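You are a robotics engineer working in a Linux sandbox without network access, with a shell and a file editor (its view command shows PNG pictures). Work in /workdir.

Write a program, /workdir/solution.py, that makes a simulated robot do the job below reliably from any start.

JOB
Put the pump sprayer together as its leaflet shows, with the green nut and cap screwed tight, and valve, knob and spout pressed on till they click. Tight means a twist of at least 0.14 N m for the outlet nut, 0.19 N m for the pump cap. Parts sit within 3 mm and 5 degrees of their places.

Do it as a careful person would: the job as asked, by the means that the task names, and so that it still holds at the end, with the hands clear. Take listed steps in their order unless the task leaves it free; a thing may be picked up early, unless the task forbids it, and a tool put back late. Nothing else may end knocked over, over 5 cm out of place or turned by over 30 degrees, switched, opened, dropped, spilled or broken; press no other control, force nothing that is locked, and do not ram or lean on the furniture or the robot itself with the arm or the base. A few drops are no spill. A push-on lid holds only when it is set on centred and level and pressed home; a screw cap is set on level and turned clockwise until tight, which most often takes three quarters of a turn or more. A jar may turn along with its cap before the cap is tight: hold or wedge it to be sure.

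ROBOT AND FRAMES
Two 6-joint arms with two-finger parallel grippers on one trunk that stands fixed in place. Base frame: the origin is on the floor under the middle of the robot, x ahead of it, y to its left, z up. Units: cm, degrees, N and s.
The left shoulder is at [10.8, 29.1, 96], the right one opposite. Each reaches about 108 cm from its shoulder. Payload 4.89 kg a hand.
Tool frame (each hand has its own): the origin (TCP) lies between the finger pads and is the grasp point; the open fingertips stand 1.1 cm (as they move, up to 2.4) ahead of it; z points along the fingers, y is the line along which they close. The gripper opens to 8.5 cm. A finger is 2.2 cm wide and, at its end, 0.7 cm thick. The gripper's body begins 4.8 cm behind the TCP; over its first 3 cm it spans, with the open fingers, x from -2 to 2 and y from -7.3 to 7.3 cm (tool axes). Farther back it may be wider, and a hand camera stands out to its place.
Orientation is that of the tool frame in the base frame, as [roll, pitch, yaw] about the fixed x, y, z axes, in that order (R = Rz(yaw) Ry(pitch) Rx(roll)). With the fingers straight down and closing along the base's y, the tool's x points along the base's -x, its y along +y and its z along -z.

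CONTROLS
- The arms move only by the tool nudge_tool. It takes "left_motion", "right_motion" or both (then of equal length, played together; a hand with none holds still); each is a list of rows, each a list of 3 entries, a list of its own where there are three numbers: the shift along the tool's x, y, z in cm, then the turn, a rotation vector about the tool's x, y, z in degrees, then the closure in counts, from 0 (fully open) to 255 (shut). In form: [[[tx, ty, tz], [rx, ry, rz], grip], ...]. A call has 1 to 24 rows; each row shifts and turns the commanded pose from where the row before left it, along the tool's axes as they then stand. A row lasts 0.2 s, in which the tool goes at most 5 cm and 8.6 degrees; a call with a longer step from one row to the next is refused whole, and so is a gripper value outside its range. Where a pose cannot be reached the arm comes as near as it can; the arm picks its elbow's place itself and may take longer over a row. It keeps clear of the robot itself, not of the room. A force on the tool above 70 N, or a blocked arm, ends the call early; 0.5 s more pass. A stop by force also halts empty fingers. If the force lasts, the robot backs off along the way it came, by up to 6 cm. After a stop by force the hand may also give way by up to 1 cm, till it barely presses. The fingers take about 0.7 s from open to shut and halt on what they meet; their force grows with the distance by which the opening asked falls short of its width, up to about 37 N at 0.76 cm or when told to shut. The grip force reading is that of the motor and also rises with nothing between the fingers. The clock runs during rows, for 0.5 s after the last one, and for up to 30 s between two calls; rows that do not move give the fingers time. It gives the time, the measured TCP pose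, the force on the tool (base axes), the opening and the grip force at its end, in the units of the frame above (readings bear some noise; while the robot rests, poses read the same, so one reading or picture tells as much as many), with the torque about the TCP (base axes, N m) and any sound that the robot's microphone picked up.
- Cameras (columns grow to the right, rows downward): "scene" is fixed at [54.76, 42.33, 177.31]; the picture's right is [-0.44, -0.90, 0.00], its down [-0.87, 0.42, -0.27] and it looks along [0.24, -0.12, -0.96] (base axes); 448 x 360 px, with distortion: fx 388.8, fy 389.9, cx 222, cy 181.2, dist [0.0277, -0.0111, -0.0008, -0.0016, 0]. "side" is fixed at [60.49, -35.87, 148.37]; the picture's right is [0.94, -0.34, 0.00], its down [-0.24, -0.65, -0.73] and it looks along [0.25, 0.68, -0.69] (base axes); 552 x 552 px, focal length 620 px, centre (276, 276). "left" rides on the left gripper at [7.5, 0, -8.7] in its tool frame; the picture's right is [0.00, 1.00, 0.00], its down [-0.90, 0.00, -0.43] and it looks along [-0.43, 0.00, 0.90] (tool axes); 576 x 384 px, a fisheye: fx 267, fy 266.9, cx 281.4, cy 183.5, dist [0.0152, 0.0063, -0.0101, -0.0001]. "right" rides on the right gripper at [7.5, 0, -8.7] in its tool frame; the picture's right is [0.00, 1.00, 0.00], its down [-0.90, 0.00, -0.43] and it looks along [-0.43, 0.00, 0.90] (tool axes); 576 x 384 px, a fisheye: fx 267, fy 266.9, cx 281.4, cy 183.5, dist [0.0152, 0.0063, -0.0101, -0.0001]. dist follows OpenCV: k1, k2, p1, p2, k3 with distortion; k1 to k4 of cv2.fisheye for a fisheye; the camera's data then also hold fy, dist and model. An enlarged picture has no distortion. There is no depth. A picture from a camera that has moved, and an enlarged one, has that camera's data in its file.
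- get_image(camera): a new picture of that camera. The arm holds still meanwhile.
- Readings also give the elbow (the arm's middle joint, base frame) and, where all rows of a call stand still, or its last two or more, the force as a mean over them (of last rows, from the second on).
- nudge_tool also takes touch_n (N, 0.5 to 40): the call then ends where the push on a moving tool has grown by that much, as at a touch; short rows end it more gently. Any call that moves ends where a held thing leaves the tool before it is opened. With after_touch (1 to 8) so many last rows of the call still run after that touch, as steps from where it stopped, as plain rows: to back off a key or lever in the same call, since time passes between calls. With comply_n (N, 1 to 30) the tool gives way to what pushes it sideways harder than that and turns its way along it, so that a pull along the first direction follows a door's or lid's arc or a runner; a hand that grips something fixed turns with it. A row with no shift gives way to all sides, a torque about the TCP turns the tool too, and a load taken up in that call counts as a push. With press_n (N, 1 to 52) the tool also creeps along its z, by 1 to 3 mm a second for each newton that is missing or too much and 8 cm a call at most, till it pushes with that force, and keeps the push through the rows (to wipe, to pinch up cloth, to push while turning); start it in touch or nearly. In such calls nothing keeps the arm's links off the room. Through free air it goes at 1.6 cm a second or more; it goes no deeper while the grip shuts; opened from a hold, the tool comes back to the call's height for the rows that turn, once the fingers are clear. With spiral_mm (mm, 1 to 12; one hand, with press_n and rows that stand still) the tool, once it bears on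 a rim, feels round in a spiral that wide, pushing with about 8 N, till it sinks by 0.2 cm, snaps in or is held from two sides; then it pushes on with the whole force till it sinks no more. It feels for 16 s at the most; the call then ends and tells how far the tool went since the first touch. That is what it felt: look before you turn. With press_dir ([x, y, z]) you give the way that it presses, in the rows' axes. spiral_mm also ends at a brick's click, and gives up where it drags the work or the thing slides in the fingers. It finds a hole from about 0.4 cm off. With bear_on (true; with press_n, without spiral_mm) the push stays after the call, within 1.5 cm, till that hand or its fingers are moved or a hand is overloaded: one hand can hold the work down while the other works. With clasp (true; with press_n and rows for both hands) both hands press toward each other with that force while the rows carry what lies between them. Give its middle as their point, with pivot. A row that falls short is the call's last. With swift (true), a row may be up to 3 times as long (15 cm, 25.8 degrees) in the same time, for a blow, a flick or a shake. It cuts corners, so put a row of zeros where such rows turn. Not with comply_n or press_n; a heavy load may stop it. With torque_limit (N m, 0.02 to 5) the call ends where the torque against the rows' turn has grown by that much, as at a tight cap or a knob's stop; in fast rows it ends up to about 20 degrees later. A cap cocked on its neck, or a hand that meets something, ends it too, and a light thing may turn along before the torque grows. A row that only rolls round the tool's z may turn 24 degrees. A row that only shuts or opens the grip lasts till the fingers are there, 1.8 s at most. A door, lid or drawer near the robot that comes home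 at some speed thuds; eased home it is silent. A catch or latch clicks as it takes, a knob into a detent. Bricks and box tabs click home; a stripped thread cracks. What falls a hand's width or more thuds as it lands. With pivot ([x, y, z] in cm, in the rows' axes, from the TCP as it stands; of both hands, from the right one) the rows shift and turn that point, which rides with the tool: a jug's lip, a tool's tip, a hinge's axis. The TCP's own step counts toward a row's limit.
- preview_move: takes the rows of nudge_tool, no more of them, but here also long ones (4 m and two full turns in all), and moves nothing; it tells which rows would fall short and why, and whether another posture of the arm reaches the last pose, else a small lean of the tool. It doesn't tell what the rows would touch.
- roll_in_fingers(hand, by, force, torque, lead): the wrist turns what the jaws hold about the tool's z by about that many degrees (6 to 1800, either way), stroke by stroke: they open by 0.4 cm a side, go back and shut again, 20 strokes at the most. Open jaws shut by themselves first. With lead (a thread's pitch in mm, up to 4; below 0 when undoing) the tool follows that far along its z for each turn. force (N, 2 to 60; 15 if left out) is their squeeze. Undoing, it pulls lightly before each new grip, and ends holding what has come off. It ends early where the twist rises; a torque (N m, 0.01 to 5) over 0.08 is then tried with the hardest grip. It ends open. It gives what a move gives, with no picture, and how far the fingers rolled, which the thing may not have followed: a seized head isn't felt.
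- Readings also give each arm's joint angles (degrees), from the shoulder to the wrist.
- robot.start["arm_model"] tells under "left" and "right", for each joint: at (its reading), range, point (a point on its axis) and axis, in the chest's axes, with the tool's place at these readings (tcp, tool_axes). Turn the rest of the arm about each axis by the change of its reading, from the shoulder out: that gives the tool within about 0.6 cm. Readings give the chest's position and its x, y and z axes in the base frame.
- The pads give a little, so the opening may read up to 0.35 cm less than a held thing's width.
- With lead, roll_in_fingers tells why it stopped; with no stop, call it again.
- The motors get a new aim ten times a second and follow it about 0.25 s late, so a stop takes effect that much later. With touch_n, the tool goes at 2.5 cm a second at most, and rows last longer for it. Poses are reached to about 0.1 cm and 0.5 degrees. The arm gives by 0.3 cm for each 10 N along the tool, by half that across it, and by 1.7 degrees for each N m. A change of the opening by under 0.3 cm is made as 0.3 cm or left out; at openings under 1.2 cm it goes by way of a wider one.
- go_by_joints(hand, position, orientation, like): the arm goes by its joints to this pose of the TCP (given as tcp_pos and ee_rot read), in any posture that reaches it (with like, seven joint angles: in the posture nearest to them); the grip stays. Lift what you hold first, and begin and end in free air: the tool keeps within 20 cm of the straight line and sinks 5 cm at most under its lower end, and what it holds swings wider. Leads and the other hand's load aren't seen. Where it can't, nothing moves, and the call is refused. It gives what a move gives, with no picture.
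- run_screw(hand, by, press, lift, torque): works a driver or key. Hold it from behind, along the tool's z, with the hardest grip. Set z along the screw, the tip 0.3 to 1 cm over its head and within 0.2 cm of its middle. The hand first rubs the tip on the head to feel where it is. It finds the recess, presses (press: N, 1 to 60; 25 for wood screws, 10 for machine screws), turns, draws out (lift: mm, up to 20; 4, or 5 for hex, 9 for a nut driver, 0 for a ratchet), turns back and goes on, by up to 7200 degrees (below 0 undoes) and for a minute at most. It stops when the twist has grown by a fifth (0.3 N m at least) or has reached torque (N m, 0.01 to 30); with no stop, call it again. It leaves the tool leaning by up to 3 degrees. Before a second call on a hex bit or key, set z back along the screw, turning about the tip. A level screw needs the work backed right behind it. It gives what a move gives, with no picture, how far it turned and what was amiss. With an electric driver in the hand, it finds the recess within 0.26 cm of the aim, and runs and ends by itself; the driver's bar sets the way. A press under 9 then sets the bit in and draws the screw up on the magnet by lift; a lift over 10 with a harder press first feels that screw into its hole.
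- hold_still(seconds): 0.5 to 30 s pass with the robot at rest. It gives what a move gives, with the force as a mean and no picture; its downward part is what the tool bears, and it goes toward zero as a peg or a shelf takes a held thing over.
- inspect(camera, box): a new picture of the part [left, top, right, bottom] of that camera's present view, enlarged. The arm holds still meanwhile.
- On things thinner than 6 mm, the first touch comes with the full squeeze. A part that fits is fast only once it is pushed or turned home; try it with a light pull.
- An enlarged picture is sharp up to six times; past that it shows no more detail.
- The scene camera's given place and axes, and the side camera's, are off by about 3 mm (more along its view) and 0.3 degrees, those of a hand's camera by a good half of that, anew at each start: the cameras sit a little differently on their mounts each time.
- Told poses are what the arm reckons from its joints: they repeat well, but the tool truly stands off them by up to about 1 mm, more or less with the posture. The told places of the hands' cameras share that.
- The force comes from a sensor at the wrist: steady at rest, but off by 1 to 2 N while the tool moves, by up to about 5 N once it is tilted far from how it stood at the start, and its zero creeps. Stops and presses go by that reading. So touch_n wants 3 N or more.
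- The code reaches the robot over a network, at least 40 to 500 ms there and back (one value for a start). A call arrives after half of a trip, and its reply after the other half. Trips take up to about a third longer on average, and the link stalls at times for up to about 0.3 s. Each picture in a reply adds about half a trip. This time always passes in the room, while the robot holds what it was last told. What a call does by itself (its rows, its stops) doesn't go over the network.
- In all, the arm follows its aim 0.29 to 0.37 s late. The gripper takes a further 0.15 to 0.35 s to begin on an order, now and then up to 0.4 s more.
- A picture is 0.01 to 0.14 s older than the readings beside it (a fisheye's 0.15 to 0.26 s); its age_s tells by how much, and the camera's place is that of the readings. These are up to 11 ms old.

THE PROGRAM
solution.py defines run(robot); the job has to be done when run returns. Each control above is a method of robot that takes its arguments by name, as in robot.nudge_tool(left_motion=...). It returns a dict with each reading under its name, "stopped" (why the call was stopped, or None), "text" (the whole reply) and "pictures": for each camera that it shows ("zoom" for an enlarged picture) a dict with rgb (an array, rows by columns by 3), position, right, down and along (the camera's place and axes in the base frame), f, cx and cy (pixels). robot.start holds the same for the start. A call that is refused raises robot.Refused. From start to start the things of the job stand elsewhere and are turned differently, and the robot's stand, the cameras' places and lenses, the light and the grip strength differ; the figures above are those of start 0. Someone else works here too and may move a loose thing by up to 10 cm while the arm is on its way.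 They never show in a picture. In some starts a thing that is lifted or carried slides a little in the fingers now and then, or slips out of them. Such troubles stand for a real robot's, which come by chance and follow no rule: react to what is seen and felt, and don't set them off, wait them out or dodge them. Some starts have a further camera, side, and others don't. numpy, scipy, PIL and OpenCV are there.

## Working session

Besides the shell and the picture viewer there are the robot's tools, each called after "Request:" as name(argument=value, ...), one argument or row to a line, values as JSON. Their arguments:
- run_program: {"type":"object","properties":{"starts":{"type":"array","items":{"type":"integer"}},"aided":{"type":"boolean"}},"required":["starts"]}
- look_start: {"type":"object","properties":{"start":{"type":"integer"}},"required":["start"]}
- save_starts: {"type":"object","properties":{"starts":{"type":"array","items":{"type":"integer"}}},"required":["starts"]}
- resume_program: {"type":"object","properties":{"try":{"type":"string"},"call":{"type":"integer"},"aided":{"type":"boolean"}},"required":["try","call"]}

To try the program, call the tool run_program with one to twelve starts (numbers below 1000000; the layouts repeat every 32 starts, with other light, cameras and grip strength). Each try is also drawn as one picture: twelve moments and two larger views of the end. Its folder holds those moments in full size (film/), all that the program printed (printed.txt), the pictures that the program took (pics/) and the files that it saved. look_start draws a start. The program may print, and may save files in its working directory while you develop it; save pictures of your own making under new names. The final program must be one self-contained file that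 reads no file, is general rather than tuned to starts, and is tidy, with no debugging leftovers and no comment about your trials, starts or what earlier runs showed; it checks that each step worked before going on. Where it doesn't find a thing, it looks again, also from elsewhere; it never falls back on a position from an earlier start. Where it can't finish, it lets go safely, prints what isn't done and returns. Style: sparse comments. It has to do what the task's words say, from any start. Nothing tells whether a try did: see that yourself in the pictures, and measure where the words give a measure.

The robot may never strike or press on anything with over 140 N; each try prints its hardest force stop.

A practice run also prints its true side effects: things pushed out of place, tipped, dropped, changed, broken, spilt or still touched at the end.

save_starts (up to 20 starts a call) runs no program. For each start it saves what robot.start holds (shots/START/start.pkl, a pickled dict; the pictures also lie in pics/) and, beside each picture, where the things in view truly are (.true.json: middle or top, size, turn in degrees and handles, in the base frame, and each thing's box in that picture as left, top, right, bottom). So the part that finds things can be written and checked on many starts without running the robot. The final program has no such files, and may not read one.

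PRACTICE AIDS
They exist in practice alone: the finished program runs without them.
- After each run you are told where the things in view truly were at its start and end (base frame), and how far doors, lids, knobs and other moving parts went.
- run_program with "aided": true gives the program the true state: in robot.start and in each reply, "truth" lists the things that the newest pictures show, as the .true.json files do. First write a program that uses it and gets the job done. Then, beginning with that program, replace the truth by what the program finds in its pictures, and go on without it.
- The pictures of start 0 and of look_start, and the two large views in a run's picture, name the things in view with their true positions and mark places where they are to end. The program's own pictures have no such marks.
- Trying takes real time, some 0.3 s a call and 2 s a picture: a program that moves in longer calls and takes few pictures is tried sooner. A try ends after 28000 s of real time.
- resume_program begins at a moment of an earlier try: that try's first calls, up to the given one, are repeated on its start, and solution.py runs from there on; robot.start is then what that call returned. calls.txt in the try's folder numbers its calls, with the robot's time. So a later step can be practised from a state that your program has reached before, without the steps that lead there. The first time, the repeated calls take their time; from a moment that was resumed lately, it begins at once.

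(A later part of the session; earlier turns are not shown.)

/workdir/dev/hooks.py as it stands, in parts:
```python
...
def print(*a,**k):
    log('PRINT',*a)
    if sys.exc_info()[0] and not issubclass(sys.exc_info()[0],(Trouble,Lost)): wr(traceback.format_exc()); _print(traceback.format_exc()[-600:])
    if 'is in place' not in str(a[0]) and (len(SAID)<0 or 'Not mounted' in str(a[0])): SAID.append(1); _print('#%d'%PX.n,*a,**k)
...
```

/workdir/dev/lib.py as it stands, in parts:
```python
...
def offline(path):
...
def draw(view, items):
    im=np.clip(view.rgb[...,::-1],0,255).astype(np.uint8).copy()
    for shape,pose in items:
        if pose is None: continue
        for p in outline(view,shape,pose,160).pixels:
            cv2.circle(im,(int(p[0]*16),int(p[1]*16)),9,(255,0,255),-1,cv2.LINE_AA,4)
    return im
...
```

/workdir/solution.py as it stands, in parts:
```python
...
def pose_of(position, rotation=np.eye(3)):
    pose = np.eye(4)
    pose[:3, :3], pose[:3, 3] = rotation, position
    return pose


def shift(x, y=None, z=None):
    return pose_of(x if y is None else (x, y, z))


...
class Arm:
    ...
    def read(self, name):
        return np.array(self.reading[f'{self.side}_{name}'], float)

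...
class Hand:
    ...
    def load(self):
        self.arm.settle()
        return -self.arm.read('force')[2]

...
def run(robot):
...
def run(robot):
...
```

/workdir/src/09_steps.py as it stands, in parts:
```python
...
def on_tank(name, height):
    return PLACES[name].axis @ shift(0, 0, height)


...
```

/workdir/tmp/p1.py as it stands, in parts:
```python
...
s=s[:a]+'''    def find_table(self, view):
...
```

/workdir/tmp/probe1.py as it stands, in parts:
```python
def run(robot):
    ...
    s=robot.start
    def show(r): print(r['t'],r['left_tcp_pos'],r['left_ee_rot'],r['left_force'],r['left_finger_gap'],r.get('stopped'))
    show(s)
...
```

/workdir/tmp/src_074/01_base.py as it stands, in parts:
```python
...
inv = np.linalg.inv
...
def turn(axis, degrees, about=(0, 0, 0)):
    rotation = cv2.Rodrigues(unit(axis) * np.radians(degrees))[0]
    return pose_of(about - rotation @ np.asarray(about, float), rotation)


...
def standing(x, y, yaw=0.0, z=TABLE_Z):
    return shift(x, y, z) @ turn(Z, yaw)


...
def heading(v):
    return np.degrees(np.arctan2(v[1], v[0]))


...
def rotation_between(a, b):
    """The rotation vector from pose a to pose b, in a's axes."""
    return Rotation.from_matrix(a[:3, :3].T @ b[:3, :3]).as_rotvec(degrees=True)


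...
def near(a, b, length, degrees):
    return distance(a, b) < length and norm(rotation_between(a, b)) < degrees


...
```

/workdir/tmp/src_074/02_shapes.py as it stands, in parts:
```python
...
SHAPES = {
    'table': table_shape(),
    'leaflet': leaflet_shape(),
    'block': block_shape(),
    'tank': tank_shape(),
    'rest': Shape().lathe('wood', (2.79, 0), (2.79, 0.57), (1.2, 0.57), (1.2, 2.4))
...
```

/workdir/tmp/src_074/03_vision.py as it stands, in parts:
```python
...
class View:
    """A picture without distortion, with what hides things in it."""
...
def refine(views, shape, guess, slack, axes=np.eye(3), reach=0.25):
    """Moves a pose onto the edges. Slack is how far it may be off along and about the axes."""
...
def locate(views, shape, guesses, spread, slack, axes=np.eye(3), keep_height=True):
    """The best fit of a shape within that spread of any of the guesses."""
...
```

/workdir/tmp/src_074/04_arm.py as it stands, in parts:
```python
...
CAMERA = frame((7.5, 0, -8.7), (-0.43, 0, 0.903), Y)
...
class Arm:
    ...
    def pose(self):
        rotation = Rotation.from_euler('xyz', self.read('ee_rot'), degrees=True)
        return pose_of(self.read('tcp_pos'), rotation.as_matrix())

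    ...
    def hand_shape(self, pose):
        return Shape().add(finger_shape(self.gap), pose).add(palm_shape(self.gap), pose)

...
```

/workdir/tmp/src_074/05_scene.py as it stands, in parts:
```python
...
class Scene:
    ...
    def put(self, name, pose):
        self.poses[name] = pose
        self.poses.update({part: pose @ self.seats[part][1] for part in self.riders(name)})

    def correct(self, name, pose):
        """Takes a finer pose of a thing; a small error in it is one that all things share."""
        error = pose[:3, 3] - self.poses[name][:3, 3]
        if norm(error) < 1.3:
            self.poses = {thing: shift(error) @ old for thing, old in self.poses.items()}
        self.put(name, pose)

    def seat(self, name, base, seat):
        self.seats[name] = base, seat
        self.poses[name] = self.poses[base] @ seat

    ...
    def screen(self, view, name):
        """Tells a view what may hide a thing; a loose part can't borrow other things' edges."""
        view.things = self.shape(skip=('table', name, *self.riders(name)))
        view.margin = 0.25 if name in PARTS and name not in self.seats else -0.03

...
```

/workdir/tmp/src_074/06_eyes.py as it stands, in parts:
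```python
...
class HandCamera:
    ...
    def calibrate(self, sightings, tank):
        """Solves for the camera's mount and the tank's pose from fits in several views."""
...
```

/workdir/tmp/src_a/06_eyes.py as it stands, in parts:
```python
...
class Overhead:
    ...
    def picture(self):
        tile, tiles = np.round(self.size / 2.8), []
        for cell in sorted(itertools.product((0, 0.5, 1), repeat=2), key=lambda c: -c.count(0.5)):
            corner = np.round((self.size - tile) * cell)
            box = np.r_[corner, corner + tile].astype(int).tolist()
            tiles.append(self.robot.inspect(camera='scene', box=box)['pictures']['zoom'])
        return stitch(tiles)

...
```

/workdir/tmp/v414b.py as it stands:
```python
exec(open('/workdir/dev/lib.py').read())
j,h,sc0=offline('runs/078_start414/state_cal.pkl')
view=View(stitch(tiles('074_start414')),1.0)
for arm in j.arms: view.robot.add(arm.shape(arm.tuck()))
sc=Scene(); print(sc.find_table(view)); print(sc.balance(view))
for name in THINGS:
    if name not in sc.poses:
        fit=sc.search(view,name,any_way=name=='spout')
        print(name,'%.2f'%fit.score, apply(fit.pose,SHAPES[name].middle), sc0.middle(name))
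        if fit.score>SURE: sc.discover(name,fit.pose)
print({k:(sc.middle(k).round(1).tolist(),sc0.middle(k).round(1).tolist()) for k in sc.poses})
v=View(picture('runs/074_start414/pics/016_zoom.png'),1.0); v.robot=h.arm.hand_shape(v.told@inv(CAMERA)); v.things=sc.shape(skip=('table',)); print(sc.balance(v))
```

```bash
cd /workdir && cat >> tmp/v414b.py <<'E'
j.scene=h.scene=sc
white=np.array([1.01,1.01,.98]); P='runs/074_start414/pics/%03d_zoom.png'
print('survey yaw',heading(sc.poses['tank'][:3,0]))
sight=[]
for k in (18,22,26,29):
    view=View(picture(P%k),white); view.robot=h.arm.hand_shape(view.told@inv(CAMERA))
    sc.screen(view,'tank')
    g=[sc.poses['tank']@turn(Z,y) for y in (-6,-3,0,3,6)]
    fit=locate([view],SHAPES['tank'],g,2.0,(1,1,.5,.6,.6,5)); print(k,fit.score,fit.pose[:3,3],heading(fit.pose[:3,0]))
    sight.append((view,fit.pose))
tank,miss=h.camera.calibrate(sight,sc.poses['tank']); print(miss,h.camera.mount,tank[:3,3],heading(tank[:3,0]))
sc.correct('tank',tank)
ims=[]
for k in (58,61,65,70):
  for gap in (2.4,8.5):
    h.arm.reading[h.arm.side+'_finger_gap']=gap
    view=View(picture(P%k),white,h.camera.mount); view.robot=h.arm.hand_shape(view.told@inv(CAMERA))
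    name,height='tube',1.2
    sc.seats.pop(name,None); sc.put(name,sc.poses['tank']@on_tank(name,height))
    seen=j.sight('tank',view); sc.seat(name,'tank',on_tank(name,height))
    sc.screen(view,name); seat=sc.poses[name]; play=.04
    fit=refine([view],SHAPES[name],seat,(play,play,.2,1,1,5),reach=.2+play)
    print(k,seen,sc.poses['tank'][:3,3],heading(sc.poses['tank'][:3,0]),'%.2f'%fit.score,fit.pose[:3,3]-seat[:3,3],rotation_between(seat,fit.pose),near(fit.pose,seat,.3,5))
  ims.append(draw(view,[(SHAPES['tank'],sc.poses['tank']),(SHAPES[name],fit.pose)]))
cv2.imwrite('tmp/v414.png',np.vstack([np.hstack([cv2.resize(i,(500,500)) for i in ims[:2]]),np.hstack([cv2.resize(i,(500,500)) for i in ims[2:]])]))
E
python3 tmp/v414b.py | tail -15
```

```text
[1.01 1.01 0.98]
survey yaw -34.7145898988774
18 0.832321535241518 [78.05 32.31 71.91] -35.012996499696854
22 0.8054696033619498 [78.13 32.22 71.91] -35.02537348011429
26 0.8384933261551435 [78.07 32.32 71.92] -34.97704354091142
29 0.8698835661912039 [78.15 32.36 71.91] -35.04194675883117
0.07226110706565332 [-0.02  0.07 -0.05 -0.06  0.01  0.01] [78.14 32.29 72.  ] -35.01419093462191
58 True [78.11 32.4  72.  ] -36.05551920005559 0.87 [ 0.01 -0.04 -0.01] [-0.31 -0.31 -0.09] True
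58 True [78.09 32.4  72.  ] -35.787390036200414 0.87 [ 0.   -0.05  0.01] [-0.47 -0.34 -0.07] True
61 True [78.14 32.39 72.  ] -35.76958933967099 0.84 [ 0.01 -0.06 -0.03] [-0.49 -0.45 -0.1 ] True
61 True [78.14 32.39 72.  ] -35.76995307375745 0.84 [ 0.01 -0.06 -0.03] [-0.48 -0.45 -0.13] True
65 True [78.16 32.39 72.  ] -35.32002204710621 0.92 [-0.02 -0.06  0.04] [-0.73 -0.24  0.03] True
65 True [78.16 32.39 72.  ] -35.34377411086585 0.92 [-0.02 -0.06  0.04] [-0.72 -0.23 -0.01] True
70 True [78.14 32.38 72.  ] -35.829238837960936 0.97 [ 0.02 -0.05 -0.04] [-0.29 -0.55 -0.17] True
70 True [78.14 32.38 72.  ] -35.83283499390604 0.96 [ 0.02 -0.05 -0.04] [-0.29 -0.55 -0.12] True
```

```bash
cd /workdir && sed -n 1,135p src/07_hand.py; sed -n 60,128p src/05_scene.py
```

```text
# ---------------------------------------------------------------- handling

# The fingers aim at the point of the part's axis at that height and reach past it. The hand
# leans from the axis by one of the slants and is turned about it by one of the yaws. It may
# stand aside to pinch a wall, be rolled to take the part by its ends, and give way to the table.
AROUND = range(0, 360, 5)
Grip = namedtuple('Grip', 'width height reach slants yaws aside roll give',
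                  defaults=[AROUND, 0, 0, 0.5])
Plan = namedtuple('Plan', 'cost tool width')
# Poses for a part in the frame of a thing, with the cost of going on from each.
Goals = namedtuple('Goals', 'base poses costs')
NO_PLAN = Plan(np.inf, None, 0)
STAND_OFF, LEEWAY = 6.0, 1.0
# costs for a grip that turns the part as it may, for hardly any room, and for none at all
CLUMSY, CRAMPED, HOPELESS = 9.0, 20.0, 100.0
FACES = {'tank': circle(6.3, 10.4), 'rest': circle(3.3, 0)}


@functools.lru_cache(None)
def spins(yaws):
    return np.array([turn(Z, yaw) for yaw in yaws])


def pinches(grip, slant, part):
    """The poses of the tool for a grip, as far as they point down and stay off the table."""
    tip = fingertip(grip.width)
    tools = (part @ spins(grip.yaws) @ shift(0, 0, grip.height) @ turn(Y, 180 + slant)
             @ turn(Z, grip.roll) @ shift(0, grip.aside, grip.reach - tip))
    tools = tools[workable(tools)]
    side = grip.width / 2 + 1.2
    ends = apply_each(tools, np.array([(x, y, tip) for x in (-1.1, 1.1) for y in (-side, side)]))
    back = np.maximum(TABLE_Z + 0.15 - ends[..., 2].min(1), 0) / -tools[:, 2, 2]
    tools[:, :3, 3] -= tools[:, :3, 2] * back[:, None]
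    return tools[back < grip.give]


def grasps(name, part, grips):
    """Sets of tool poses that hold a part alike, each with the grip's width and a cost."""
    if name != 'spout' and angle(part[:3, 2], Z) % 170 > 20:
        part = frame(part[:3, 3], part[:3, 2], Z)
    for rank, grip in enumerate(grips):
        for slant in sorted({*grip.slants, *np.negative(grip.slants)}, key=abs):
            for yaws in zip(grip.yaws) if name == 'spout' else [grip.yaws]:
                tools = pinches(grip._replace(yaws=yaws), slant, part)
                yield tools, grip.width, rank + end_on(name, slant)


def clamps(name, part):
    """As grasps, but however the part lies: at its middle, toward an end, or at the ring's top."""
    shape = SHAPES[name]
    skin, yaws = apply(part, shape.skin(0.4)), range(0, 180, 6)
    points = apply(part, shape.middle + np.outer((0, -3, 3) if shape.extent > 5 else 0, Z))
    if name == 'ring':
        points = [max(apply(part, circle(2.48, 0.4)), key=lambda point: point[2])]
        skin, yaws = skin[norm(skin - points[0], axis=1) < 1], [round(heading(part[:3, 2])) + 90]
    for point, yaw in itertools.product(points, yaws):
        across, between = level(yaw + 90), skin[np.abs((skin - point) @ level(yaw)) < 1.5] - point
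        low, high = np.percentile(between @ across, (0, 100))
        if high - low + LEEWAY < FULL_GAP:
            grip = Grip(high - low, 0, 0.6, range(-55, 56, 5), (yaw, yaw + 180), give=1.7)
            centre = shift(point + across * (low + high) / 2)
            tools = np.concatenate([pinches(grip, slant, centre) for slant in grip.slants])
            yield tools, grip.width, CLUMSY + grip.width / 4 + norm(point - points[0]) / 3


def workable(tools):
    return (tools[:, 2, 2] < -0.53) & (np.abs(tools[:, 2, 1]) < 0.3)


def awkward(tools):
    lean = angle(tools[:, :3, 2], -Z) / 45
    return (lean + lean ** 2) / 2 + 4 * np.abs(tools[:, 2, 1])


def end_on(name, slant):
    """A cost for a grip in which the camera looks along the part, which hides its foot."""
    if SHAPES[name].extent > 5:
        return 4 * ramp(abs(slant - 36), 32, 16)
    return ramp(abs((slant - 28 + 90) % 180 - 90), 30, 10)


class Hand:
    """The working arm with its camera: it plans its ways, looks, picks up and sets down."""

    def __init__(self, robot, arm, scene):
        self.arm, self.scene, self.camera = arm, scene, HandCamera(robot, arm)
        self.held, self.hold, self.width = None, HOME, 0.0
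        self.misses = []

    @property
    def foot(self):
        return (self.arm.pose @ self.hold)[:3, 3]

    def room(self, tools, gap, skip=()):
        """For each pose of the tool, the clearance of fingers, hand and arm beyond a margin."""
        fingers, palm = (apply_each(tools, points) for points in hand_points(round(gap, 1)))
        free = self.scene.clearance
        room = np.min([free(fingers, skip=(*skip, 'table')).min(1) - 0.1,
                       free(palm, skip=skip).min(1) - 0.5,
                       free(*self.arm.balls(tools), skip=skip).min(1) - 0.8], axis=0)
        return np.where(fingers[..., 2].min(1) > TABLE_Z + 0.06, room, -1.0)

    def cheapest(self, tools, gap, name, extra=0.0, rise=2.0, back=STAND_OFF, bound=np.inf):
        """The best of these poses to work at, coming along the fingers or from above."""
        best = Plan(bound, None, gap)
        if not len(tools):
            return NO_PLAN
        stages = np.array([tools, tools @ shift(0, 0, -back), shift(0, 0, rise) @ tools])
        costs = self.arm.strain(stages).reshape(3, -1).mean(0) + self.effort(tools) + extra
        for batch in np.split(np.argsort(costs), range(12, len(tools), 40)):
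            room = np.full(len(batch), 4.0)
            for stage in stages:
                able = (costs[batch] < best.cost) & (room > -0.3)
                if able.any():
                    room[able] = np.minimum(room[able], self.room(stage[batch[able]], gap, (name,)))
            total = costs[batch] + 2 * ramp(room, 2, 0) ** 2 + CRAMPED * (room < 0) * (1 - room)
            total[room <= -0.3] = np.inf
            if total.min() < best.cost:
                best = Plan(total.min(), tools[batch[total.argmin()]], gap)
        return NO_PLAN if best.tool is None else best

    def effort(self, tools):
        """A small cost for being far from the present pose."""
        rolls = self.arm.posture(tools).roll - self.arm.posture(self.arm.aim).roll
        return (norm(tools[:, :3, 3] - self.arm.aim[:3, 3], axis=1) / 100 + np.abs(rolls) / 300
                + angle(tools[:, :3, 2], self.arm.aim[:3, 2]) / 200)

    def shortfall(self, path):
        """How much a way lacks clearance, less near its ends, or nears the edge with a part."""
        poses = np.array([self.arm.aim, *through([self.arm.aim, *path], 2.3)])
        if not np.isfinite(self.arm.strain(poses[1:])).all():
            return np.inf
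        room = self.room(poses, self.arm.gap, (self.held,))
                  for roll in range(0, 360, 24 if name == 'spout' else 360)]
    return [resting(name, pose) for pose in poses]


class Scene:
    """The last known pose of each thing. A part that has a seat on a thing goes with it."""

    def __init__(self):
        self.poses, self.seats, self.last_seen = {}, {}, {}

    def put(self, name, pose):
        self.poses[name] = pose
        self.poses.update({part: pose @ self.seats[part][1] for part in self.riders(name)})

    def correct(self, name, pose):
        """Takes a finer pose of a thing; a small error in it is one that all things share."""
        error = pose[:3, 3] - self.poses[name][:3, 3]
        if norm(error) < 1.3:
            self.poses = {thing: shift(error) @ old for thing, old in self.poses.items()}
        self.put(name, pose)

    def seat(self, name, base, seat):
        self.seats[name] = base, seat
        self.poses[name] = self.poses[base] @ seat

    def lose(self, name, last_seen):
        self.last_seen[name] = last_seen
        self.poses.pop(name, None)
        self.seats.pop(name, None)

    def whereabouts(self, name):
        """The point of the table over which a thing was last seen, or else the table's middle."""
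        point = self.middle(name) if name in self.poses else self.last_seen.get(name)
        return (self.middle('table') if point is None else point) * [1, 1, 0] + TABLE_Z * Z

    def discover(self, name, pose):
        """Takes note of a thing on the table; the block comes with the parts that stand in it."""
        is_new = name not in self.poses
        self.seats.pop(name, None)
        self.put(name, pose)
        for part in HOLES if is_new and name == 'block' else ():
            self.seat(part, name, HOLES[part])

    def base(self, name):
        return self.seats[name][0] if name in self.seats else None

    def riders(self, name):
        return [part for part, (base, _) in self.seats.items() if base == name]

    def loose(self):
        return [part for part in PARTS if part in self.poses and part not in self.seats]

    def is_on_tank(self, name):
        return SHAPES[name].lowest(self.poses[name]) > TABLE_Z + 8.5

    def is_covered(self, name):
        """Whether another part lies on top of this one."""
        skin, middle = apply(self.poses[name], SHAPES[name].skin(0.5)), self.middle(name)
        higher = [part for part in self.loose() if self.middle(part)[2] > middle[2]]
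        cover = self.shape(skip=set(self.poses) - set(higher))
        return cover.crossed(middle + 99 * Z, skin, -0.2).any()

    def whole(self, name):
        """The shape of a thing with the parts on it."""
        shape = Shape().add(SHAPES[name])
        for part in self.riders(name):
            shape.add(SHAPES[part], self.seats[part][1])
        return shape
```

```bash
cd /workdir && sed -n 136,238p src/07_hand.py; sed -n 288,400p src/07_hand.py; grep -n "^def rotation_between" -A6 src/01_base.py;  grep -n "^def best_of" -A4 src/*.py
```

```text
        tips, risk = poses[:, :3, 3], 0.0
        if self.held:
            load = apply_each(poses @ self.hold, SHAPES[self.held].skin(1.0))
            room = np.minimum(room, self.scene.clearance(load, skip=(self.held,)).min(1))
            inside = self.scene.inside(load.mean(1))
            risk = 0.5 * ramp(min(inside[0], inside[-1], 7) - inside.min(), 1, 15)
        asked = np.minimum(room[0] + 0.15 * norm(tips - tips[0], axis=1),
                           room[-1] + 0.15 * norm(tips - tips[-1], axis=1))
        return max((np.minimum(asked - 0.05, 1.6) - room).max(), 0) + risk

    def low_ways(self, goal):
        """Ways that stay near the height of their start, and rise only close to the goal."""
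        start = self.arm.aim
        poses = self.arm.glide(start, goal)
        left = norm((np.array(poses) - goal)[:, :2, 3], axis=1)
        low, high = start[2, 3], goal[2, 3]
        profiles = itertools.product((0, 3, 7), (9, 13, 18), (0, 2.5))
        for rise, within, over in sorted(profiles, key=sum):
            if low + rise < high - 3 and within < left[0]:
                heights = np.interp(left, (within - 4, within), (high + over, low + rise))
                raised = [shift(0, 0, z - pose[2, 3]) @ pose for pose, z in zip(poses, heights)]
                yield through([start, shift(0, 0, rise) @ start, *raised, goal])

    def ways(self, goal):
        """Ways to a pose, best first: low with a part in the hand, else over all things."""
        arm, start = self.arm, self.arm.aim
        ends = np.array([Z * fingertip(0)])
        if self.held:
            ends = np.vstack([ends, apply(self.hold, SHAPES[self.held].corners)])
            yield from self.low_ways(goal)
        if self.held or distance(start, goal) < 7:
            yield arm.glide(start, goal)
        below = max(-(ends @ pose[2, :3]).min() for pose in (start, goal))
        low = max(start[2, 3], goal[2, 3])
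        safe = max(low, self.scene.highest(skip=(self.held,)) + below + 2)
        over = sorted(itertools.product(safe + np.array([0, 4, 9, 15]), (0, 7, 16, 28)), key=sum)
        under = list(itertools.product(np.arange(low, safe, 4), (0, 7)))
        for top, back in under + over if self.held else over + under[::-1]:
            a, b = (arm.drawn_in(pose, top, back) for pose in (start, goal))
            yield straight(start, a) + arm.glide(a, b) + straight(b, goal)
        yield arm.glide(start, goal)

    def travel(self, goal):
        least, best = np.inf, None
        for path in self.ways(goal):
            lack = self.shortfall(path)
            if lack < least:
                least, best = lack, path
            if not lack:
                break
        if least > 1.0:
            raise NoWay('there is no clear way')
        self.check(self.arm.follow(best))

    def check(self, stopped=None):
        if stopped:
            self.arm.settle()
        name = self.held
        if name and (self.arm.gap < 0.3 or 'left the tool' in str(stopped)):
            self.held = None
            self.scene.lose(name, self.arm.pose[:3, 3])
            raise Trouble(f'the {name} left the fingers')
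        if name:
            self.scene.put(name, self.arm.pose @ self.hold)
        if name and abs(self.arm.gap - self.width) > 0.4:
            self.width = self.arm.gap
            raise Trouble(f'the {name} slid in the fingers')
        if stopped:
            raise Trouble(f'the arm was stopped: {stopped}')

    def viewpoint(self, target, aways, roll=None, sights=(), skip=None):
        """The best pose to see a point that far ahead of the fingers, unlike earlier sights."""
        leans = [turn(level(azimuth), lean) for lean in (0, 12, 25, 40, 55)
                 for azimuth in range(0, 360, 30 if lean else 360)]
        tools = [shift(target) @ lean @ turn(Y, 180) @ shift(0, 0, -away)
                 for lean in leans for away in aways]
        tools = np.array([self.arm.rolled(tool, r) for tool in tools
                          for r in (range(-120, 121, 40) if roll is None else [roll])])
        eyes, things = (tools @ CAMERA)[:, :3, 3], self.scene.shape(skip=('table', self.held, skip))
        hidden = [things.crossed(target + offset, eyes) for offset in (3 * Z, *circle(1.5, 0.5, 3))]
        extra = (angle(tools[:, :3, 2], -Z) / 25 + norm(eyes - target, axis=1) / 20
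                 + np.dot((2, 1, 1, 1), hidden)
                 + sum(5 * ramp(angle(eyes - target, sight), 55, 0) for sight in sights))
        best = self.cheapest(tools, self.arm.gap, self.held, extra, 0, 0)
        if best.cost > CRAMPED:
            raise NoWay('there is no place to look from')
        return best.tool

    def views_around(self, name, point, radius):
        """Views of a part at that point from three sides."""
        views = []
        for _ in range(3):
            sights = [view.eye - point for view in views]
            with suppress(NoWay):
                self.travel(self.viewpoint(point, (11, 18), None, sights, name))
            views.append(self.camera.view(point + np.vstack([circle(radius, 0), radius * Z / 2])))
        return views

    def view_of(self, *names):
        points = np.vstack([apply(self.scene.poses[name], FACES.get(name, SHAPES[name].corners))
                            for name in names])
        return self.camera.view(np.vstack([points + side for side in (X, -X, Y, -Y)]))


    def take(self, name, plan, rise, is_exact):
        arm = self.arm
        self.misses.append(plan.tool)
        arm.set_gap(plan.width + LEEWAY)
        self.check(arm.slide(plan.tool @ shift(0, 0, -3.5)))
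        if arm.slide(plan.tool, 0.5, touch_n=5):
            arm.settle()
            if distance(arm.pose, plan.tool) > (0.25 if is_exact else 0.9):
                raise Trouble(f'the fingers met something on their way to the {name}')
            arm.slide(arm.pose @ shift(0, 0, -0.1))
        arm.set_gap(0)
        if arm.gap < 0.35 or is_exact and not -0.45 < arm.gap - plan.width < 0.16:
            self.let_go(max(plan.width, arm.gap))
            raise Trouble(f'the {name} was missed')
        self.misses.pop()
        self.held, self.width = name, arm.gap
        self.scene.seats.pop(name, None)
        self.hold = inv(arm.pose) @ self.scene.poses[name]
        self.hold[1, 3] = (inv(plan.tool) @ self.scene.poses[name])[1, 3]
        self.check(arm.lift(rise))

    def let_go(self, width=None, back=STAND_OFF):
        arm = self.arm
        if self.held:
            self.scene.put(self.held, arm.pose @ self.hold)
        self.held = None
        arm.set_gap((width or self.width) + LEEWAY)
        self.check(arm.slide(arm.aim @ shift(0, 0, -back), 2.0))

    def see_hold(self, view, yaws=(0,)):
        """Measures how the part sits in the fingers, if it can; small slips are likelier."""
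        self.check()
        tool, shape, best = self.arm.pose, SHAPES[self.held], NO_FIT
        view.things = Shape()
        pads = (0, 0, fingertip(self.width) - 0.7)
        wobble = 3 if self.held in ('ring', 'spout') else 0.7
        slack = (0.3, 0.1, 0.15, wobble, 8, wobble)
        stages = ((0, -1.5, 1.5, -3, 3), 0.22, 0), (range(-30, 31, 3), 1.8, 0.15)
        for slips, spread, doubt in stages:
            guesses = [tool @ turn(Y, slip, pads) @ self.hold @ turn(Z, yaw)
                       for slip in slips for yaw in yaws]
            fit = locate([view], shape, guesses, spread, slack, tool[:3, :3], keep_height=False)
            if fit.score - doubt > best.score:
                best = fit
            if best.score > 0.7:
                break
        is_seen = best.score > (0.45 if self.held == 'spout' else 0.35)
        if is_seen:
            self.hold = inv(tool) @ best.pose
        self.scene.put(self.held, tool @ self.hold)
        return is_seen

    def centre_over(self, point):
        """Shifts the hand till the foot of the held part is at that point."""
        arm = self.arm
        for _ in range(3):
            miss = point - self.foot
            if norm(miss[:2]) < 0.07 and abs(miss[2]) < 0.2:
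                break
            self.check(arm.slide(shift(miss) @ arm.aim, 1.5))
            arm.settle()

    def lower(self, depth):
        """Goes straight down by that much, or till it touches; gives the foot's height."""
        self.arm.lift(-depth, 0.45, touch_n=4)
        self.check()
        return self.foot[2]

    def load(self):
        self.arm.settle()
        return -self.arm.read('force')[2]

    def has_caught(self, load):
        """Lifts the held part a little; if what is under it comes along, it sets both down."""
        self.check(self.arm.lift(0.3))
        if self.load() < load + 1.4:
            return False
        self.lower(1.6)
        return True
98:def rotation_between(a, b):
99-    """The rotation vector from pose a to pose b, in a's axes."""
100-    return Rotation.from_matrix(a[:3, :3].T @ b[:3, :3]).as_rotvec(degrees=True)
101-
102-
103-def distance(a, b):
104-    return norm(a[:3, 3] - b[:3, 3])
src/03_vision.py:302:def best_of(fits):
src/03_vision.py-303-    return max(fits, key=lambda fit: fit.score, default=NO_FIT)
src/03_vision.py-304-
src/03_vision.py-305-
src/03_vision.py-306-def shortlist(views, shape, guesses, spread, keep_height, detail, kept):
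```

View /workdir/tmp/v414.png

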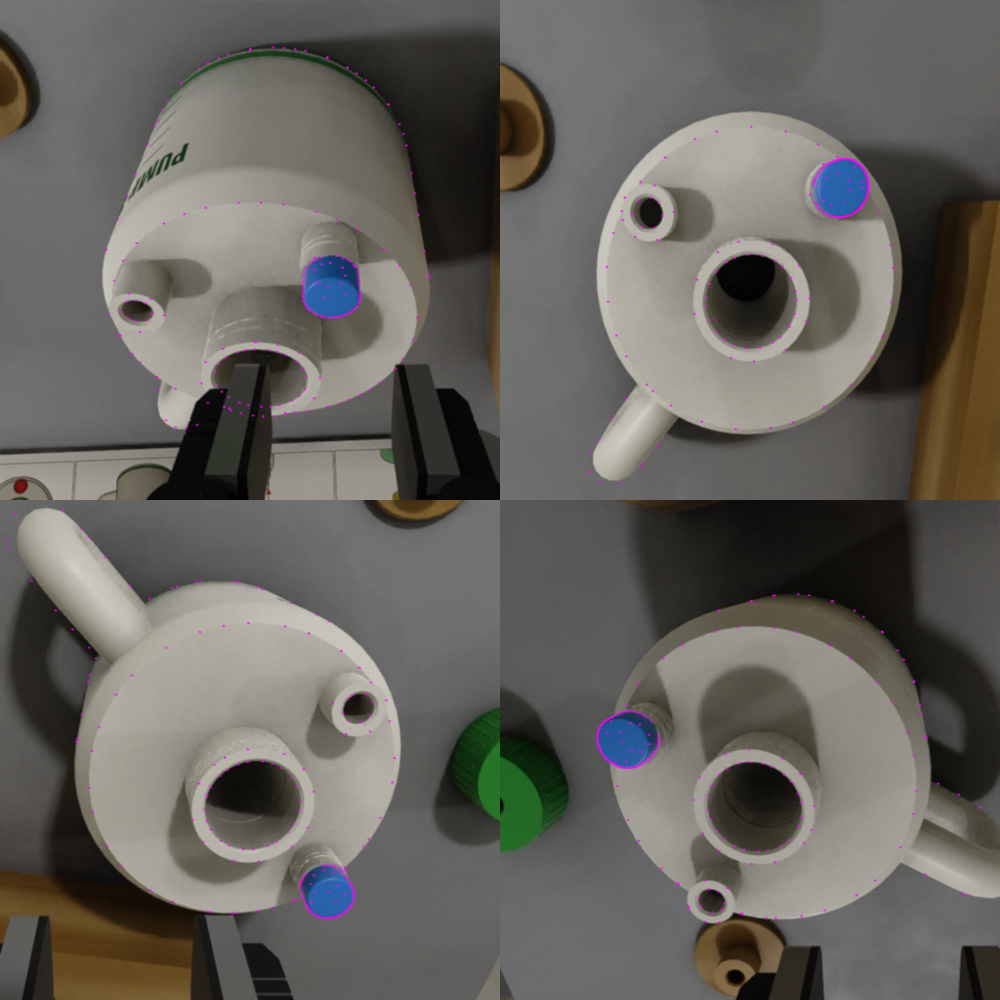

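```bash
cd /workdir && sed -n '/^class Arm/,/def posture/p' src/04_arm.py | head -60; sed -n '/def follow/,$p' src/04_arm.py; ls shots | tail -3; ls shots/414 2>/dev/null
```

```text
class Arm:
    """One arm: where its links lie for a pose of the tool, and its moves."""

    def __init__(self, robot, side):
        self.robot, self.side = robot, side
        self.reading, self.clicked = robot.start, False
        shoulder = robot.start['arm_model'][side]['point'][0]
        self.base = np.add(shoulder, robot.start['chest position'])
        self.offset = -WRIST_SIDE if side == 'left' else WRIST_SIDE
        self.aim = self.pose
        self.first_heading = heading(self.aim[:3, 3] - self.base)
        self.closure = round(255 * max(0, 1 - self.gap / FULL_GAP))

    def note(self, reading):
        self.reading = reading
        self.clicked |= 'snap' in str(reading.get('heard'))

    def read(self, name):
        return np.array(self.reading[f'{self.side}_{name}'], float)

    @property
    def pose(self):
        rotation = Rotation.from_euler('xyz', self.read('ee_rot'), degrees=True)
        return pose_of(self.read('tcp_pos'), rotation.as_matrix())

    @property
    def gap(self):
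        return float(self.read('finger_gap'))

    def posture(self, poses):
    def follow(self, poses, **options):
        """Moves through the poses, a row for each; tells why it stopped early, if it did."""
        for first in range(0, len(poses), 24):
            aims = [self.aim, *poses[first:first + 24]]
            rows = [[apply(inv(a), b[:3, 3]).tolist(), rotation_between(a, b).tolist(),
                     self.closure] for a, b in zip(aims, aims[1:])]
            self.note(self.robot.nudge_tool(**{f'{self.side}_motion': rows}, **options))
            self.aim = aims[-1]
            if self.reading['stopped']:
                self.aim = self.pose
                return self.reading['stopped']
            if 'press_n' in options:
                self.aim = self.pose @ shift(0, 0, GIVE * abs(self.read('force')[2]))
                return None
        self.track()
        return None

    def track(self):
        """Corrects the reckoned aim by what the motors' rounding doesn't explain."""
        pose = self.pose
        error = np.r_[(pose - self.aim)[:3, 3], self.aim[:3, :3] @ rotation_between(self.aim, pose)]
        rounding = np.repeat([0.06, 0.35], 3)
        excess = twist(error - np.clip(error, -rounding, rounding))
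        self.aim = pose_of(self.aim[:3, 3] + excess[:3, 3], excess[:3, :3] @ self.aim[:3, :3])

    def slide(self, goal, step=4.5, **options):
        return self.follow(straight(self.aim, goal, step), **options)

    def lift(self, height, step=1.5, **options):
        return self.slide(shift(0, 0, height) @ self.aim, step, **options)

    def press(self, force):
        self.follow([self.aim] * 6, press_n=force)

    def ease(self):
        self.slide(self.pose)

    def wind(self, degrees, force, **options):
        """Turns the tool clockwise under a push; gives how far it went and why it stopped."""
        roll = self.posture(self.pose).roll[0]
        stopped = self.slide(self.aim @ turn(Z, degrees), press_n=force, **options)
        return self.posture(self.pose).roll[0] - roll, stopped

    def set_gap(self, gap):
        closure = int(np.clip(round(255 * (1 - gap / FULL_GAP)), 0, 255))
        if closure != self.closure:
            self.closure = closure
            self.follow([self.aim])

    def settle(self):
        self.note(self.robot.hold_still(seconds=0.5))

    def tuck(self, swing=0):
        """A pose up near the shoulder, out of the scene camera's way."""
        spot = self.base + 29 * level(self.first_heading + np.sign(self.offset) * swing) + 16 * Z
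        return self.rolled(frame(spot, -Z, X), 0)

    def peer(self, point):
        """The tucked pose with the hand swung up toward a point."""
        centre = self.tuck()[:3, 3] + HAND_LENGTH * Z
        return self.rolled(frame(centre, point - centre, X) @ shift(0, 0, HAND_LENGTH), 0)
7
8
9
```

Request:
save_starts(
  starts=[414],
)

```text
shots/414: start.pkl, pics/000_scene.true.json, pics/000_right.true.json, pics/000_left.true.json, pics/000_side.true.json
```

```bash
cd /workdir && cat > tmp/replay.py <<'E'
import glob,pickle,json,sys
exec(open('/workdir/runs/074_start414/solution.py').read())
np.set_printoptions(precision=2,suppress=True,linewidth=160)
def picture(f):
    d=json.load(open(f[:-4]+'.json')); d['rgb']=cv2.imread(f)[...,::-1].copy(); return d
class RB:
    class Refused(Exception): pass
    def __init__(s):
        s.start=pickle.load(open('shots/414/start.pkl','rb')); s.r=dict(s.start,stopped=None); s.n=0
        s.pics=sorted(glob.glob('runs/074_start414/pics/*_zoom.png'))
    def pose(s,side): return pose_of(s.r[side+'_tcp_pos'],Rotation.from_euler('xyz',s.r[side+'_ee_rot'],degrees=True).as_matrix())
    def nudge_tool(s,**k):
        s.n+=1; s.r=dict(s.r,stopped=None)
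        for side in('left','right'):
            rows=k.get(side+'_motion')
            if rows:
                p=s.pose(side)
                for t,r,g in rows: p=p@pose_of(t,Rotation.from_rotvec(r,degrees=True).as_matrix())
                if 'touch_n' in k and len(rows)>15: p=shift(0,0,.15)@p; s.r['stopped']='touch'
                s.r[side+'_tcp_pos']=p[:3,3]; s.r[side+'_ee_rot']=Rotation.from_matrix(p[:3,:3]).as_euler('xyz',degrees=True)
                s.r[side+'_finger_gap']=max(1.67,8.5*(1-g/255))
        return s.r
    def hold_still(s,**k): s.n+=1; return dict(s.r,stopped=None)
    def inspect(s,**k):
        s.n+=1; f=s.pics.pop(0); print('call',s.n,f[-12:])
        if f[-12:]>'071': sys.exit()
        return {'pictures':{'zoom':picture(f)}}
_r=refine; D=[0]; _l=locate
def locate(*a,**k):
    D[0]+=1; f=_l(*a,**k); D[0]-=1; print('  locate %.2f'%f.score, None if f.pose is None else (f.pose[:3,3],heading(f.pose[:3,0]))); return f
def refine(v,sh,g,*a,**k):
    f=_r(v,sh,g,*a,**k)
    if not D[0]: print('  refine %.2f'%f.score,None if f.pose is None else (f.pose[:3,3]-g[:3,3],rotation_between(g,f.pose)))
    return f
run(RB())
E
timeout 200 python3 tmp/replay.py 2>&1 | tail -40
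```

```text
  locate 0.00 None
  locate 0.41 (array([113.36,  56.09,  72.  ]), np.float64(0.09912274961016805))
  locate 0.00 None
  locate 0.00 None
  locate 0.00 None
  locate 0.00 None
  locate 0.00 None
  locate 0.45 (array([115.62,  56.81,  72.  ]), np.float64(0.04356882513451976))
  locate 0.86 (array([73.29, 55.09, 72.  ]), np.float64(0.4665070905910194))
  locate 0.47 (array([90.25, 47.07, 72.  ]), np.float64(-0.04263110252093103))
  locate 0.52 (array([90.13, 46.84, 72.  ]), np.float64(-0.16499620836787035))
  locate 0.66 (array([108.32,  38.7 ,  80.54]), np.float64(-163.77010380009384))
  locate 0.78 (array([94.15, 24.42, 73.04]), np.float64(-80.1335698407783))
  locate 0.78 (array([94.15, 24.43, 73.04]), np.float64(-80.13546589409403))
  locate 0.63 (array([110.19,  37.07,  80.54]), np.float64(165.09508615244008))
call 14 016_zoom.png
call 16 018_zoom.png
  locate 0.83 (array([78.05, 32.31, 71.91]), np.float64(-35.013206866323294))
call 19 022_zoom.png
  locate 0.81 (array([78.13, 32.22, 71.91]), np.float64(-35.02533064638923))
call 22 026_zoom.png
  locate 0.84 (array([78.07, 32.32, 71.92]), np.float64(-34.977602571415176))
call 25 029_zoom.png
  locate 0.87 (array([78.15, 32.36, 71.91]), np.float64(-35.04169562859846))
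call 29 035_zoom.png
  locate 0.83 (array([83.8 , 46.39, 72.  ]), np.float64(-86.05324216407128))
  locate 0.92 (array([77.54, 45.98, 73.21]), np.float64(-86.05332720277377))
call 36 044_zoom.png
  locate 0.88 (array([74.38, 34.86, 86.42]), np.float64(-160.00693831234784))
  locate 0.80 (array([78.09, 32.28, 72.  ]), np.float64(-35.0664315070771))
call 46 058_zoom.png
  locate 0.75 (array([78.1 , 32.41, 72.  ]), np.float64(-35.814903223718815))
  refine 0.87 (array([ 0.  , -0.05,  0.01]), array([-0.44, -0.34, -0.06]))
The tube is in place.
call 50 061_zoom.png
  locate 0.00 None
  locate 0.00 None
call 53 065_zoom.png
call 56 070_zoom.png
call 59 076_zoom.png
```

```bash
cd /workdir && nproc && sed -i 's/s.r\[side+._tcp_pos.\]=p\[:3,3\];/s.r[side+"_tcp_pos"]=(p[:3,3]+np.random.normal(0,.03,3)).round(2);/' tmp/replay.py && for i in 1 2 3 4; do (OMP_NUM_THREADS=1 PYTHONHASHSEED=$i timeout 200 python3 tmp/replay.py 2>&1 | grep -A3 058_zoom > tmp/rp$i.txt) & done; wait; cat tmp/rp?.txt; python3 - <<'E'
import json
for k in (44,58,61,65,70,76,80,83,88,90,94):
    print(k,json.load(open('/workdir/runs/074_start414/pics/%03d_zoom.json'%k)))
E
sed -n '/^def outline/,/^def find_edges/p' src/03_vision.py; sed -n 60,100p src/03_vision.py
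```

```text
2
call 46 058_zoom.png
  locate 0.76 (array([78.1, 32.4, 72. ]), np.float64(-35.8247456428895))
  refine 0.87 (array([ 0.  , -0.05,  0.01]), array([-0.44, -0.33, -0.06]))
The tube is in place.
call 46 058_zoom.png
  locate 0.74 (array([78.1 , 32.41, 72.  ]), np.float64(-35.78633975349951))
  refine 0.87 (array([ 0.  , -0.05,  0.01]), array([-0.46, -0.34, -0.06]))
The tube is in place.
call 46 058_zoom.png
  locate 0.76 (array([78.1, 32.4, 72. ]), np.float64(-35.83428945172264))
  refine 0.87 (array([ 0.  , -0.05,  0.01]), array([-0.43, -0.33, -0.07]))
The tube is in place.
call 46 058_zoom.png
  locate 0.75 (array([78.1, 32.4, 72. ]), np.float64(-35.82718848234901))
  refine 0.87 (array([ 0.  , -0.05,  0.01]), array([-0.44, -0.33, -0.07]))
The tube is in place.
44 {'position': [63.72, 35.98, 105.06], 'right': [0.0871, 0.9961, -0.0079], 'down': [0.6957, -0.0551, 0.7162], 'along': [0.713, -0.0678, -0.6979], 'f': 570.6, 'cx': 350.9, 'cy': 368.0, 'age_s': 0.183}
58 {'position': [61.72, 36.23, 97.78], 'right': [0.0871, 0.9962, 0.0005], 'down': [0.6959, -0.0613, 0.7155], 'along': [0.7128, -0.0619, -0.6986], 'f': 701.1, 'cx': 379.6, 'cy': 359.4, 'age_s': 0.192}
61 {'position': [75.16, 31.69, 106.71], 'right': [-0.0484, 0.9988, -0.0004], 'down': [0.9015, 0.0439, 0.4305], 'along': [0.4301, 0.0205, -0.9026], 'f': 685.4, 'cx': 270.1, 'cy': 569.2, 'age_s': 0.193}
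65 {'position': [84.41, 24.81, 106.73], 'right': [-0.9768, -0.2143, 0.0021], 'down': [-0.1923, 0.881, 0.4322], 'along': [-0.0945, 0.4218, -0.9018], 'f': 805.8, 'cx': 137.8, 'cy': 409.6, 'age_s': 0.168}
70 {'position': [83.79, 39.31, 106.78], 'right': [0.9909, -0.1341, -0.0026], 'down': [-0.1198, -0.893, 0.4337], 'along': [-0.0605, -0.4295, -0.901], 'f': 779.9, 'cx': 447.9, 'cy': 446.6, 'age_s': 0.18}
76 {'position': [83.83, 39.41, 112.81], 'right': [0.9909, -0.1342, -0.0027], 'down': [-0.1197, -0.8929, 0.434], 'along': [-0.0607, -0.4298, -0.9009], 'f': 933.9, 'cx': 444.1, 'cy': 517.6, 'age_s': 0.175}
80 {'position': [75.26, 31.43, 106.73], 'right': [-0.0432, 0.999, -0.0033], 'down': [0.902, 0.0404, 0.4297], 'along': [0.4295, 0.0156, -0.9029], 'f': 685.4, 'cx': 258.1, 'cy': 571.9, 'age_s': 0.167}
83 {'position': [84.26, 24.06, 106.69], 'right': [-0.9781, -0.2082, 0.0002], 'down': [-0.1878, 0.8826, 0.431], 'along': [-0.0899, 0.4215, -0.9024], 'f': 818.5, 'cx': 142.3, 'cy': 386.9, 'age_s': 0.166}
88 {'position': [83.74, 39.39, 106.67], 'right': [0.9911, -0.1329, -0.0012], 'down': [-0.1192, -0.8927, 0.4347], 'along': [-0.0589, -0.4306, -0.9006], 'f': 779.9, 'cx': 449.8, 'cy': 443.2, 'age_s': 0.18}
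90 {'position': [83.74, 39.39, 106.67], 'right': [0.9911, -0.1329, -0.0011], 'down': [-0.1193, -0.8927, 0.4347], 'along': [-0.0588, -0.4306, -0.9006], 'f': 535.0, 'cx': 290.5, 'cy': 467.3, 'age_s': 0.185}
94 {'position': [73.9, 43.1, 108.09], 'right': [0.9616, 0.2744, 0.0032], 'down': [0.2466, -0.8693, 0.4284], 'along': [0.1203, -0.4111, -0.9035], 'f': 524.9, 'cx': 290.4, 'cy': 380.6, 'age_s': 0.168}
def outline(view, shape, pose, count=200):
    """Visible points on a shape's outline and rims, with their outward normals in the picture."""
    if shape.members:
        return joint_outline(view, shape.members, pose, count)
    rims = [(cue, points) for cue, points, up in shape.rims
            if angle(pose[:3, :3] @ up, view.eye - apply(pose, points[0])) < 80]
    loops = []
    for cue, points in shape.hulls + rims:
        pixels = view.project(apply(pose, points)).astype(np.float32)
        order = cv2.convexHull(pixels, returnPoints=False)[:, 0]
        loops.append((cue, points[order], pixels[order]))
    starts, ends = (np.vstack([np.roll(loop[1], k, 0) for loop in loops]) for k in (0, -1))
    tails, heads = (np.vstack([np.roll(loop[2], k, 0) for loop in loops]) for k in (0, -1))
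    owner = np.concatenate([np.full(len(loop[1]), i) for i, loop in enumerate(loops)])
    is_telling = np.array([cue == 'brass' for cue, _ in shape.hulls]
                          + [cue == 'dark' or np.ptp(points[:, 0]) < 1.4 for cue, points in rims])
    lengths = norm(heads - tails, axis=1) * np.where(is_telling[owner], 2.5, 1) + 1e-9
    passed = np.cumsum(lengths)
    marks = np.arange(0.1, passed[-1], max(passed[-1] / (4 * count), 1.0))
    edge = np.searchsorted(passed, marks)
    part = 1 - (passed[edge] - marks) / lengths[edge]
    points = starts[edge] + part[:, None] * (ends - starts)[edge]
    normals = unit((heads - tails)[edge][:, ::-1] * [1, -1])
    placed = apply(pose, points)
    pixels = view.project(placed)

    keep = np.ones(len(points), bool)
    is_rim = owner[edge] >= len(shape.hulls)
    probes = pixels + 0.6 * normals
    for _, _, loop in loops[:len(shape.hulls)]:
        in_box = ((probes > loop.min(0)) & (probes < loop.max(0))).all(1)
        within = np.flatnonzero(keep & ~is_rim & in_box)
        sides = (np.roll(loop, -1, 0) - loop)[:, ::-1] * [1, -1]
        keep[within] = (probes[within] @ sides.T - (loop * sides).sum(1)).max(1) > 0
    if is_rim.any():
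        keep[is_rim] = ~shape.crossed(apply(inv(pose), view.eye), points[is_rim], -0.13)
    chosen = np.flatnonzero(keep)
    chosen = chosen[np.linspace(0, len(chosen) - 1, min(count, len(chosen))).astype(int)]
    seen = view.shows(placed[chosen])
    chosen = chosen[seen]
    cues = np.array([loop[0] for loop in loops])[owner[edge[chosen]]]
    return Outline(points[chosen], pixels[chosen], normals[chosen], cues, seen.mean())


def joint_outline(view, members, pose, count):
    """The outlines of a thing and of the parts on it, less what they hide of one another."""
    eye, lines = apply(inv(pose), view.eye), []
    for i, (shape, at) in enumerate(members):
        line = outline(view, shape, pose @ at, count // 3 if i else count)
        points, keep = apply(at, line.points), np.ones(len(line.points), bool)
        for other, place in members[:i] + members[i + 1:]:
            keep &= ~other.crossed(apply(inv(place), eye), apply(inv(place), points), -0.03, 0.995)
        lines.append(Outline(points[keep], line.pixels[keep], line.normals[keep], line.cues[keep],
                             line.share))
    return Outline(*map(np.concatenate, list(zip(*lines))[:4]), lines[0].share)


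def find_edges(view, line, reach):
        self.told = frame(picture['position'], picture['along'], np.array(picture['right']))
        self.pose = self.told @ twist(mount)
        self.robot, self.things, self.margin = Shape(), Shape(), -0.03
        self.cache = {}

    @property
    def eye(self):
        return self.pose[:3, 3]

    def project(self, points):
        local = (points - self.eye) @ self.pose[:3, :3]
        return local[..., :2] / np.maximum(local[..., 2:], 0.5) * self.focal + self.centre

    def ray(self, pixels):
        flat = (np.asarray(pixels) - self.centre) / self.focal
        return np.concatenate([flat, np.ones_like(flat[..., :1])], -1) @ self.pose[:3, :3].T

    def on_plane(self, pixels, z):
        ray = self.ray(pixels)
        return self.eye + ray * (z - self.eye[2]) / np.minimum(ray[..., 2:], -0.02)

    def scale(self, point):
        """Pixels for each cm at that point."""
        return self.focal / max((point - self.eye) @ self.pose[:3, 2], 0.5)

    def sample(self, pixels):
        return cv2.remap(self.rgb, pixels.astype(np.float32), None, cv2.INTER_LINEAR,
                         borderMode=cv2.BORDER_REPLICATE)

    def shows(self, points):
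        pixels = self.project(points)
        inside = ((pixels > 4) & (pixels < self.size - 5)).all(1)
        margin = 0.2 + 0.006 * norm(points.mean(0) - self.eye)
        behind = 1 + 4 / norm(points - self.eye, axis=1)
        return (inside & ~self.robot.crossed(self.eye, points, margin, behind)
                & ~self.things.crossed(self.eye, points, self.margin, 1 - (behind - 1) / 30))

    def slopes(self, cue, step):
        """Gradients of a cue at a coarser resolution, with their strength levelled off."""
        if (cue, step) not in self.cache:
            small = cv2.GaussianBlur(self.rgb, (0, 0), 0.4 * step)[::step, ::step]
```

```bash
cd /workdir && grep -n "^SURE\|^FAIR\|CLEAR *[,=]" src/*.py | head -3; sed -n '/^def locate/,/^$/p' src/03_vision.py; sed -n '/^def shortlist/,/^def locate/p' src/03_vision.py; cat > tmp/v414c.py <<'E'
exec(open('/workdir/dev/lib.py').read())
j,h,sc=offline('runs/078_start414/state_cal.pkl')
st=pickle.load(open('runs/078_start414/state_cal.pkl','rb'))
white,mount=st['cam']; P='runs/074_start414/pics/%03d_zoom.png'
_l=locate
def locate(*a,**k):
    f=_l(*a,**k); print('    locate %.2f'%f.score, None if f.pose is None else (f.pose[:3,3],round(heading(f.pose[:3,0]),1))); return f
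h.arm.reading['left_finger_gap']=2.7
t0=sc.poses['tank'].copy()
for yaw in (-35,175.6):
  for k in (58,61,65,70):
    sc.put('tank',standing(78.12,32.38,yaw,72))
    view=View(picture(P%k),white,mount); view.robot=h.arm.hand_shape(view.told@inv(CAMERA))
    name,height='tube',1.2
    sc.seats.pop(name,None); sc.put(name,sc.poses['tank']@on_tank(name,height))
    print(yaw,k); j.sight('tank',view)
    if yaw==-35:
        for y in range(-180,180,30):
            f=refine([view],SHAPES['tank'],standing(78.12,32.38,y,72),(1,1,.01,.01,.01,7)); print('%d:%.2f'%(y,f.score),end=' ')
        print()
E
grep -n "^def standing" -A3 src/*.py; python3 tmp/v414c.py
```

```text
src/05_scene.py:17:FAIR, SURE, CLEAR = 0.46, 0.52, 0.66
def locate(views, shape, guesses, spread, slack, axes=np.eye(3), keep_height=True):
    """The best fit of a shape within that spread of any of the guesses."""
    for detail, kept in ((30, 8), (75, 3)):
        guesses = shortlist(views, shape, guesses, spread, keep_height, detail, kept)
        spread = min(spread, 0.12 * shape.extent)
    reach = max(0.25, 0.03 * shape.extent)
    fits = [refine(views, shape, guess, slack, axes, reach) for guess in guesses]
    return best_of(Fit(pose, (support + match(views, shape, pose, 0, keep_height, 75)[0]) / 2
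                       * max(all_round(view, shape, pose) for view in views))
                   for pose, support in fits if support)

def locate_freely(views, shape, guesses, spread):
    """As locate, for a part that may stand at any slant."""
    def above_table(pose):
        sight = apply(pose, shape.middle) - views[0].eye
        return shift(sight / sight[2] * max(TABLE_Z - shape.lowest(pose), 0)) @ pose

def shortlist(views, shape, guesses, spread, keep_height, detail, kept):
    ranked = sorted((match(views, shape, guess, spread, keep_height, detail) for guess in guesses),
                    key=lambda item: -item[0])
    return [pose for score, pose in ranked[:kept] if score > 0.7 * ranked[0][0]]


def locate(views, shape, guesses, spread, slack, axes=np.eye(3), keep_height=True):
src/01_base.py:70:def standing(x, y, yaw=0.0, z=TABLE_Z):
src/01_base.py-71-    return shift(x, y, z) @ turn(Z, yaw)
src/01_base.py-72-
src/01_base.py-73-
-35 58
    locate 0.73 (array([78.11, 32.4 , 72.  ]), np.float64(-35.8))
-180:0.78 -150:0.57 -120:0.62 -90:0.64 -60:0.63 -30:0.74 0:0.64 30:0.75 60:0.72 90:0.68 120:0.62 150:0.76 
-35 61
    locate 0.80 (array([78.15, 32.39, 72.  ]), np.float64(-35.8))
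-180:0.74 -150:0.73 -120:0.80 -90:0.75 -60:0.74 -30:0.78 0:0.75 30:0.75 60:0.75 90:0.77 120:0.76 150:0.73 
-35 65
    locate 0.75 (array([78.16, 32.39, 72.  ]), np.float64(-35.4))
-180:0.71 -150:0.65 -120:0.64 -90:0.70 -60:0.66 -30:0.70 0:0.63 30:0.63 60:0.65 90:0.67 120:0.66 150:0.64 
-35 70
    locate 0.83 (array([78.14, 32.38, 72.  ]), np.float64(-35.8))
-180:0.67 -150:0.67 -120:0.73 -90:0.68 -60:0.66 -30:0.77 0:0.70 30:0.64 60:0.70 90:0.73 120:0.65 150:0.67 
175.6 58
    locate 0.77 (array([78.1, 32.4, 72. ]), np.float64(175.6))
175.6 61
    locate 0.72 (array([78.15, 32.39, 72.  ]), np.float64(176.3))
175.6 65
    locate 0.69 (array([78.16, 32.39, 72.  ]), np.float64(-178.9))
175.6 70
    locate 0.67 (array([78.14, 32.38, 72.  ]), np.float64(170.1))
```

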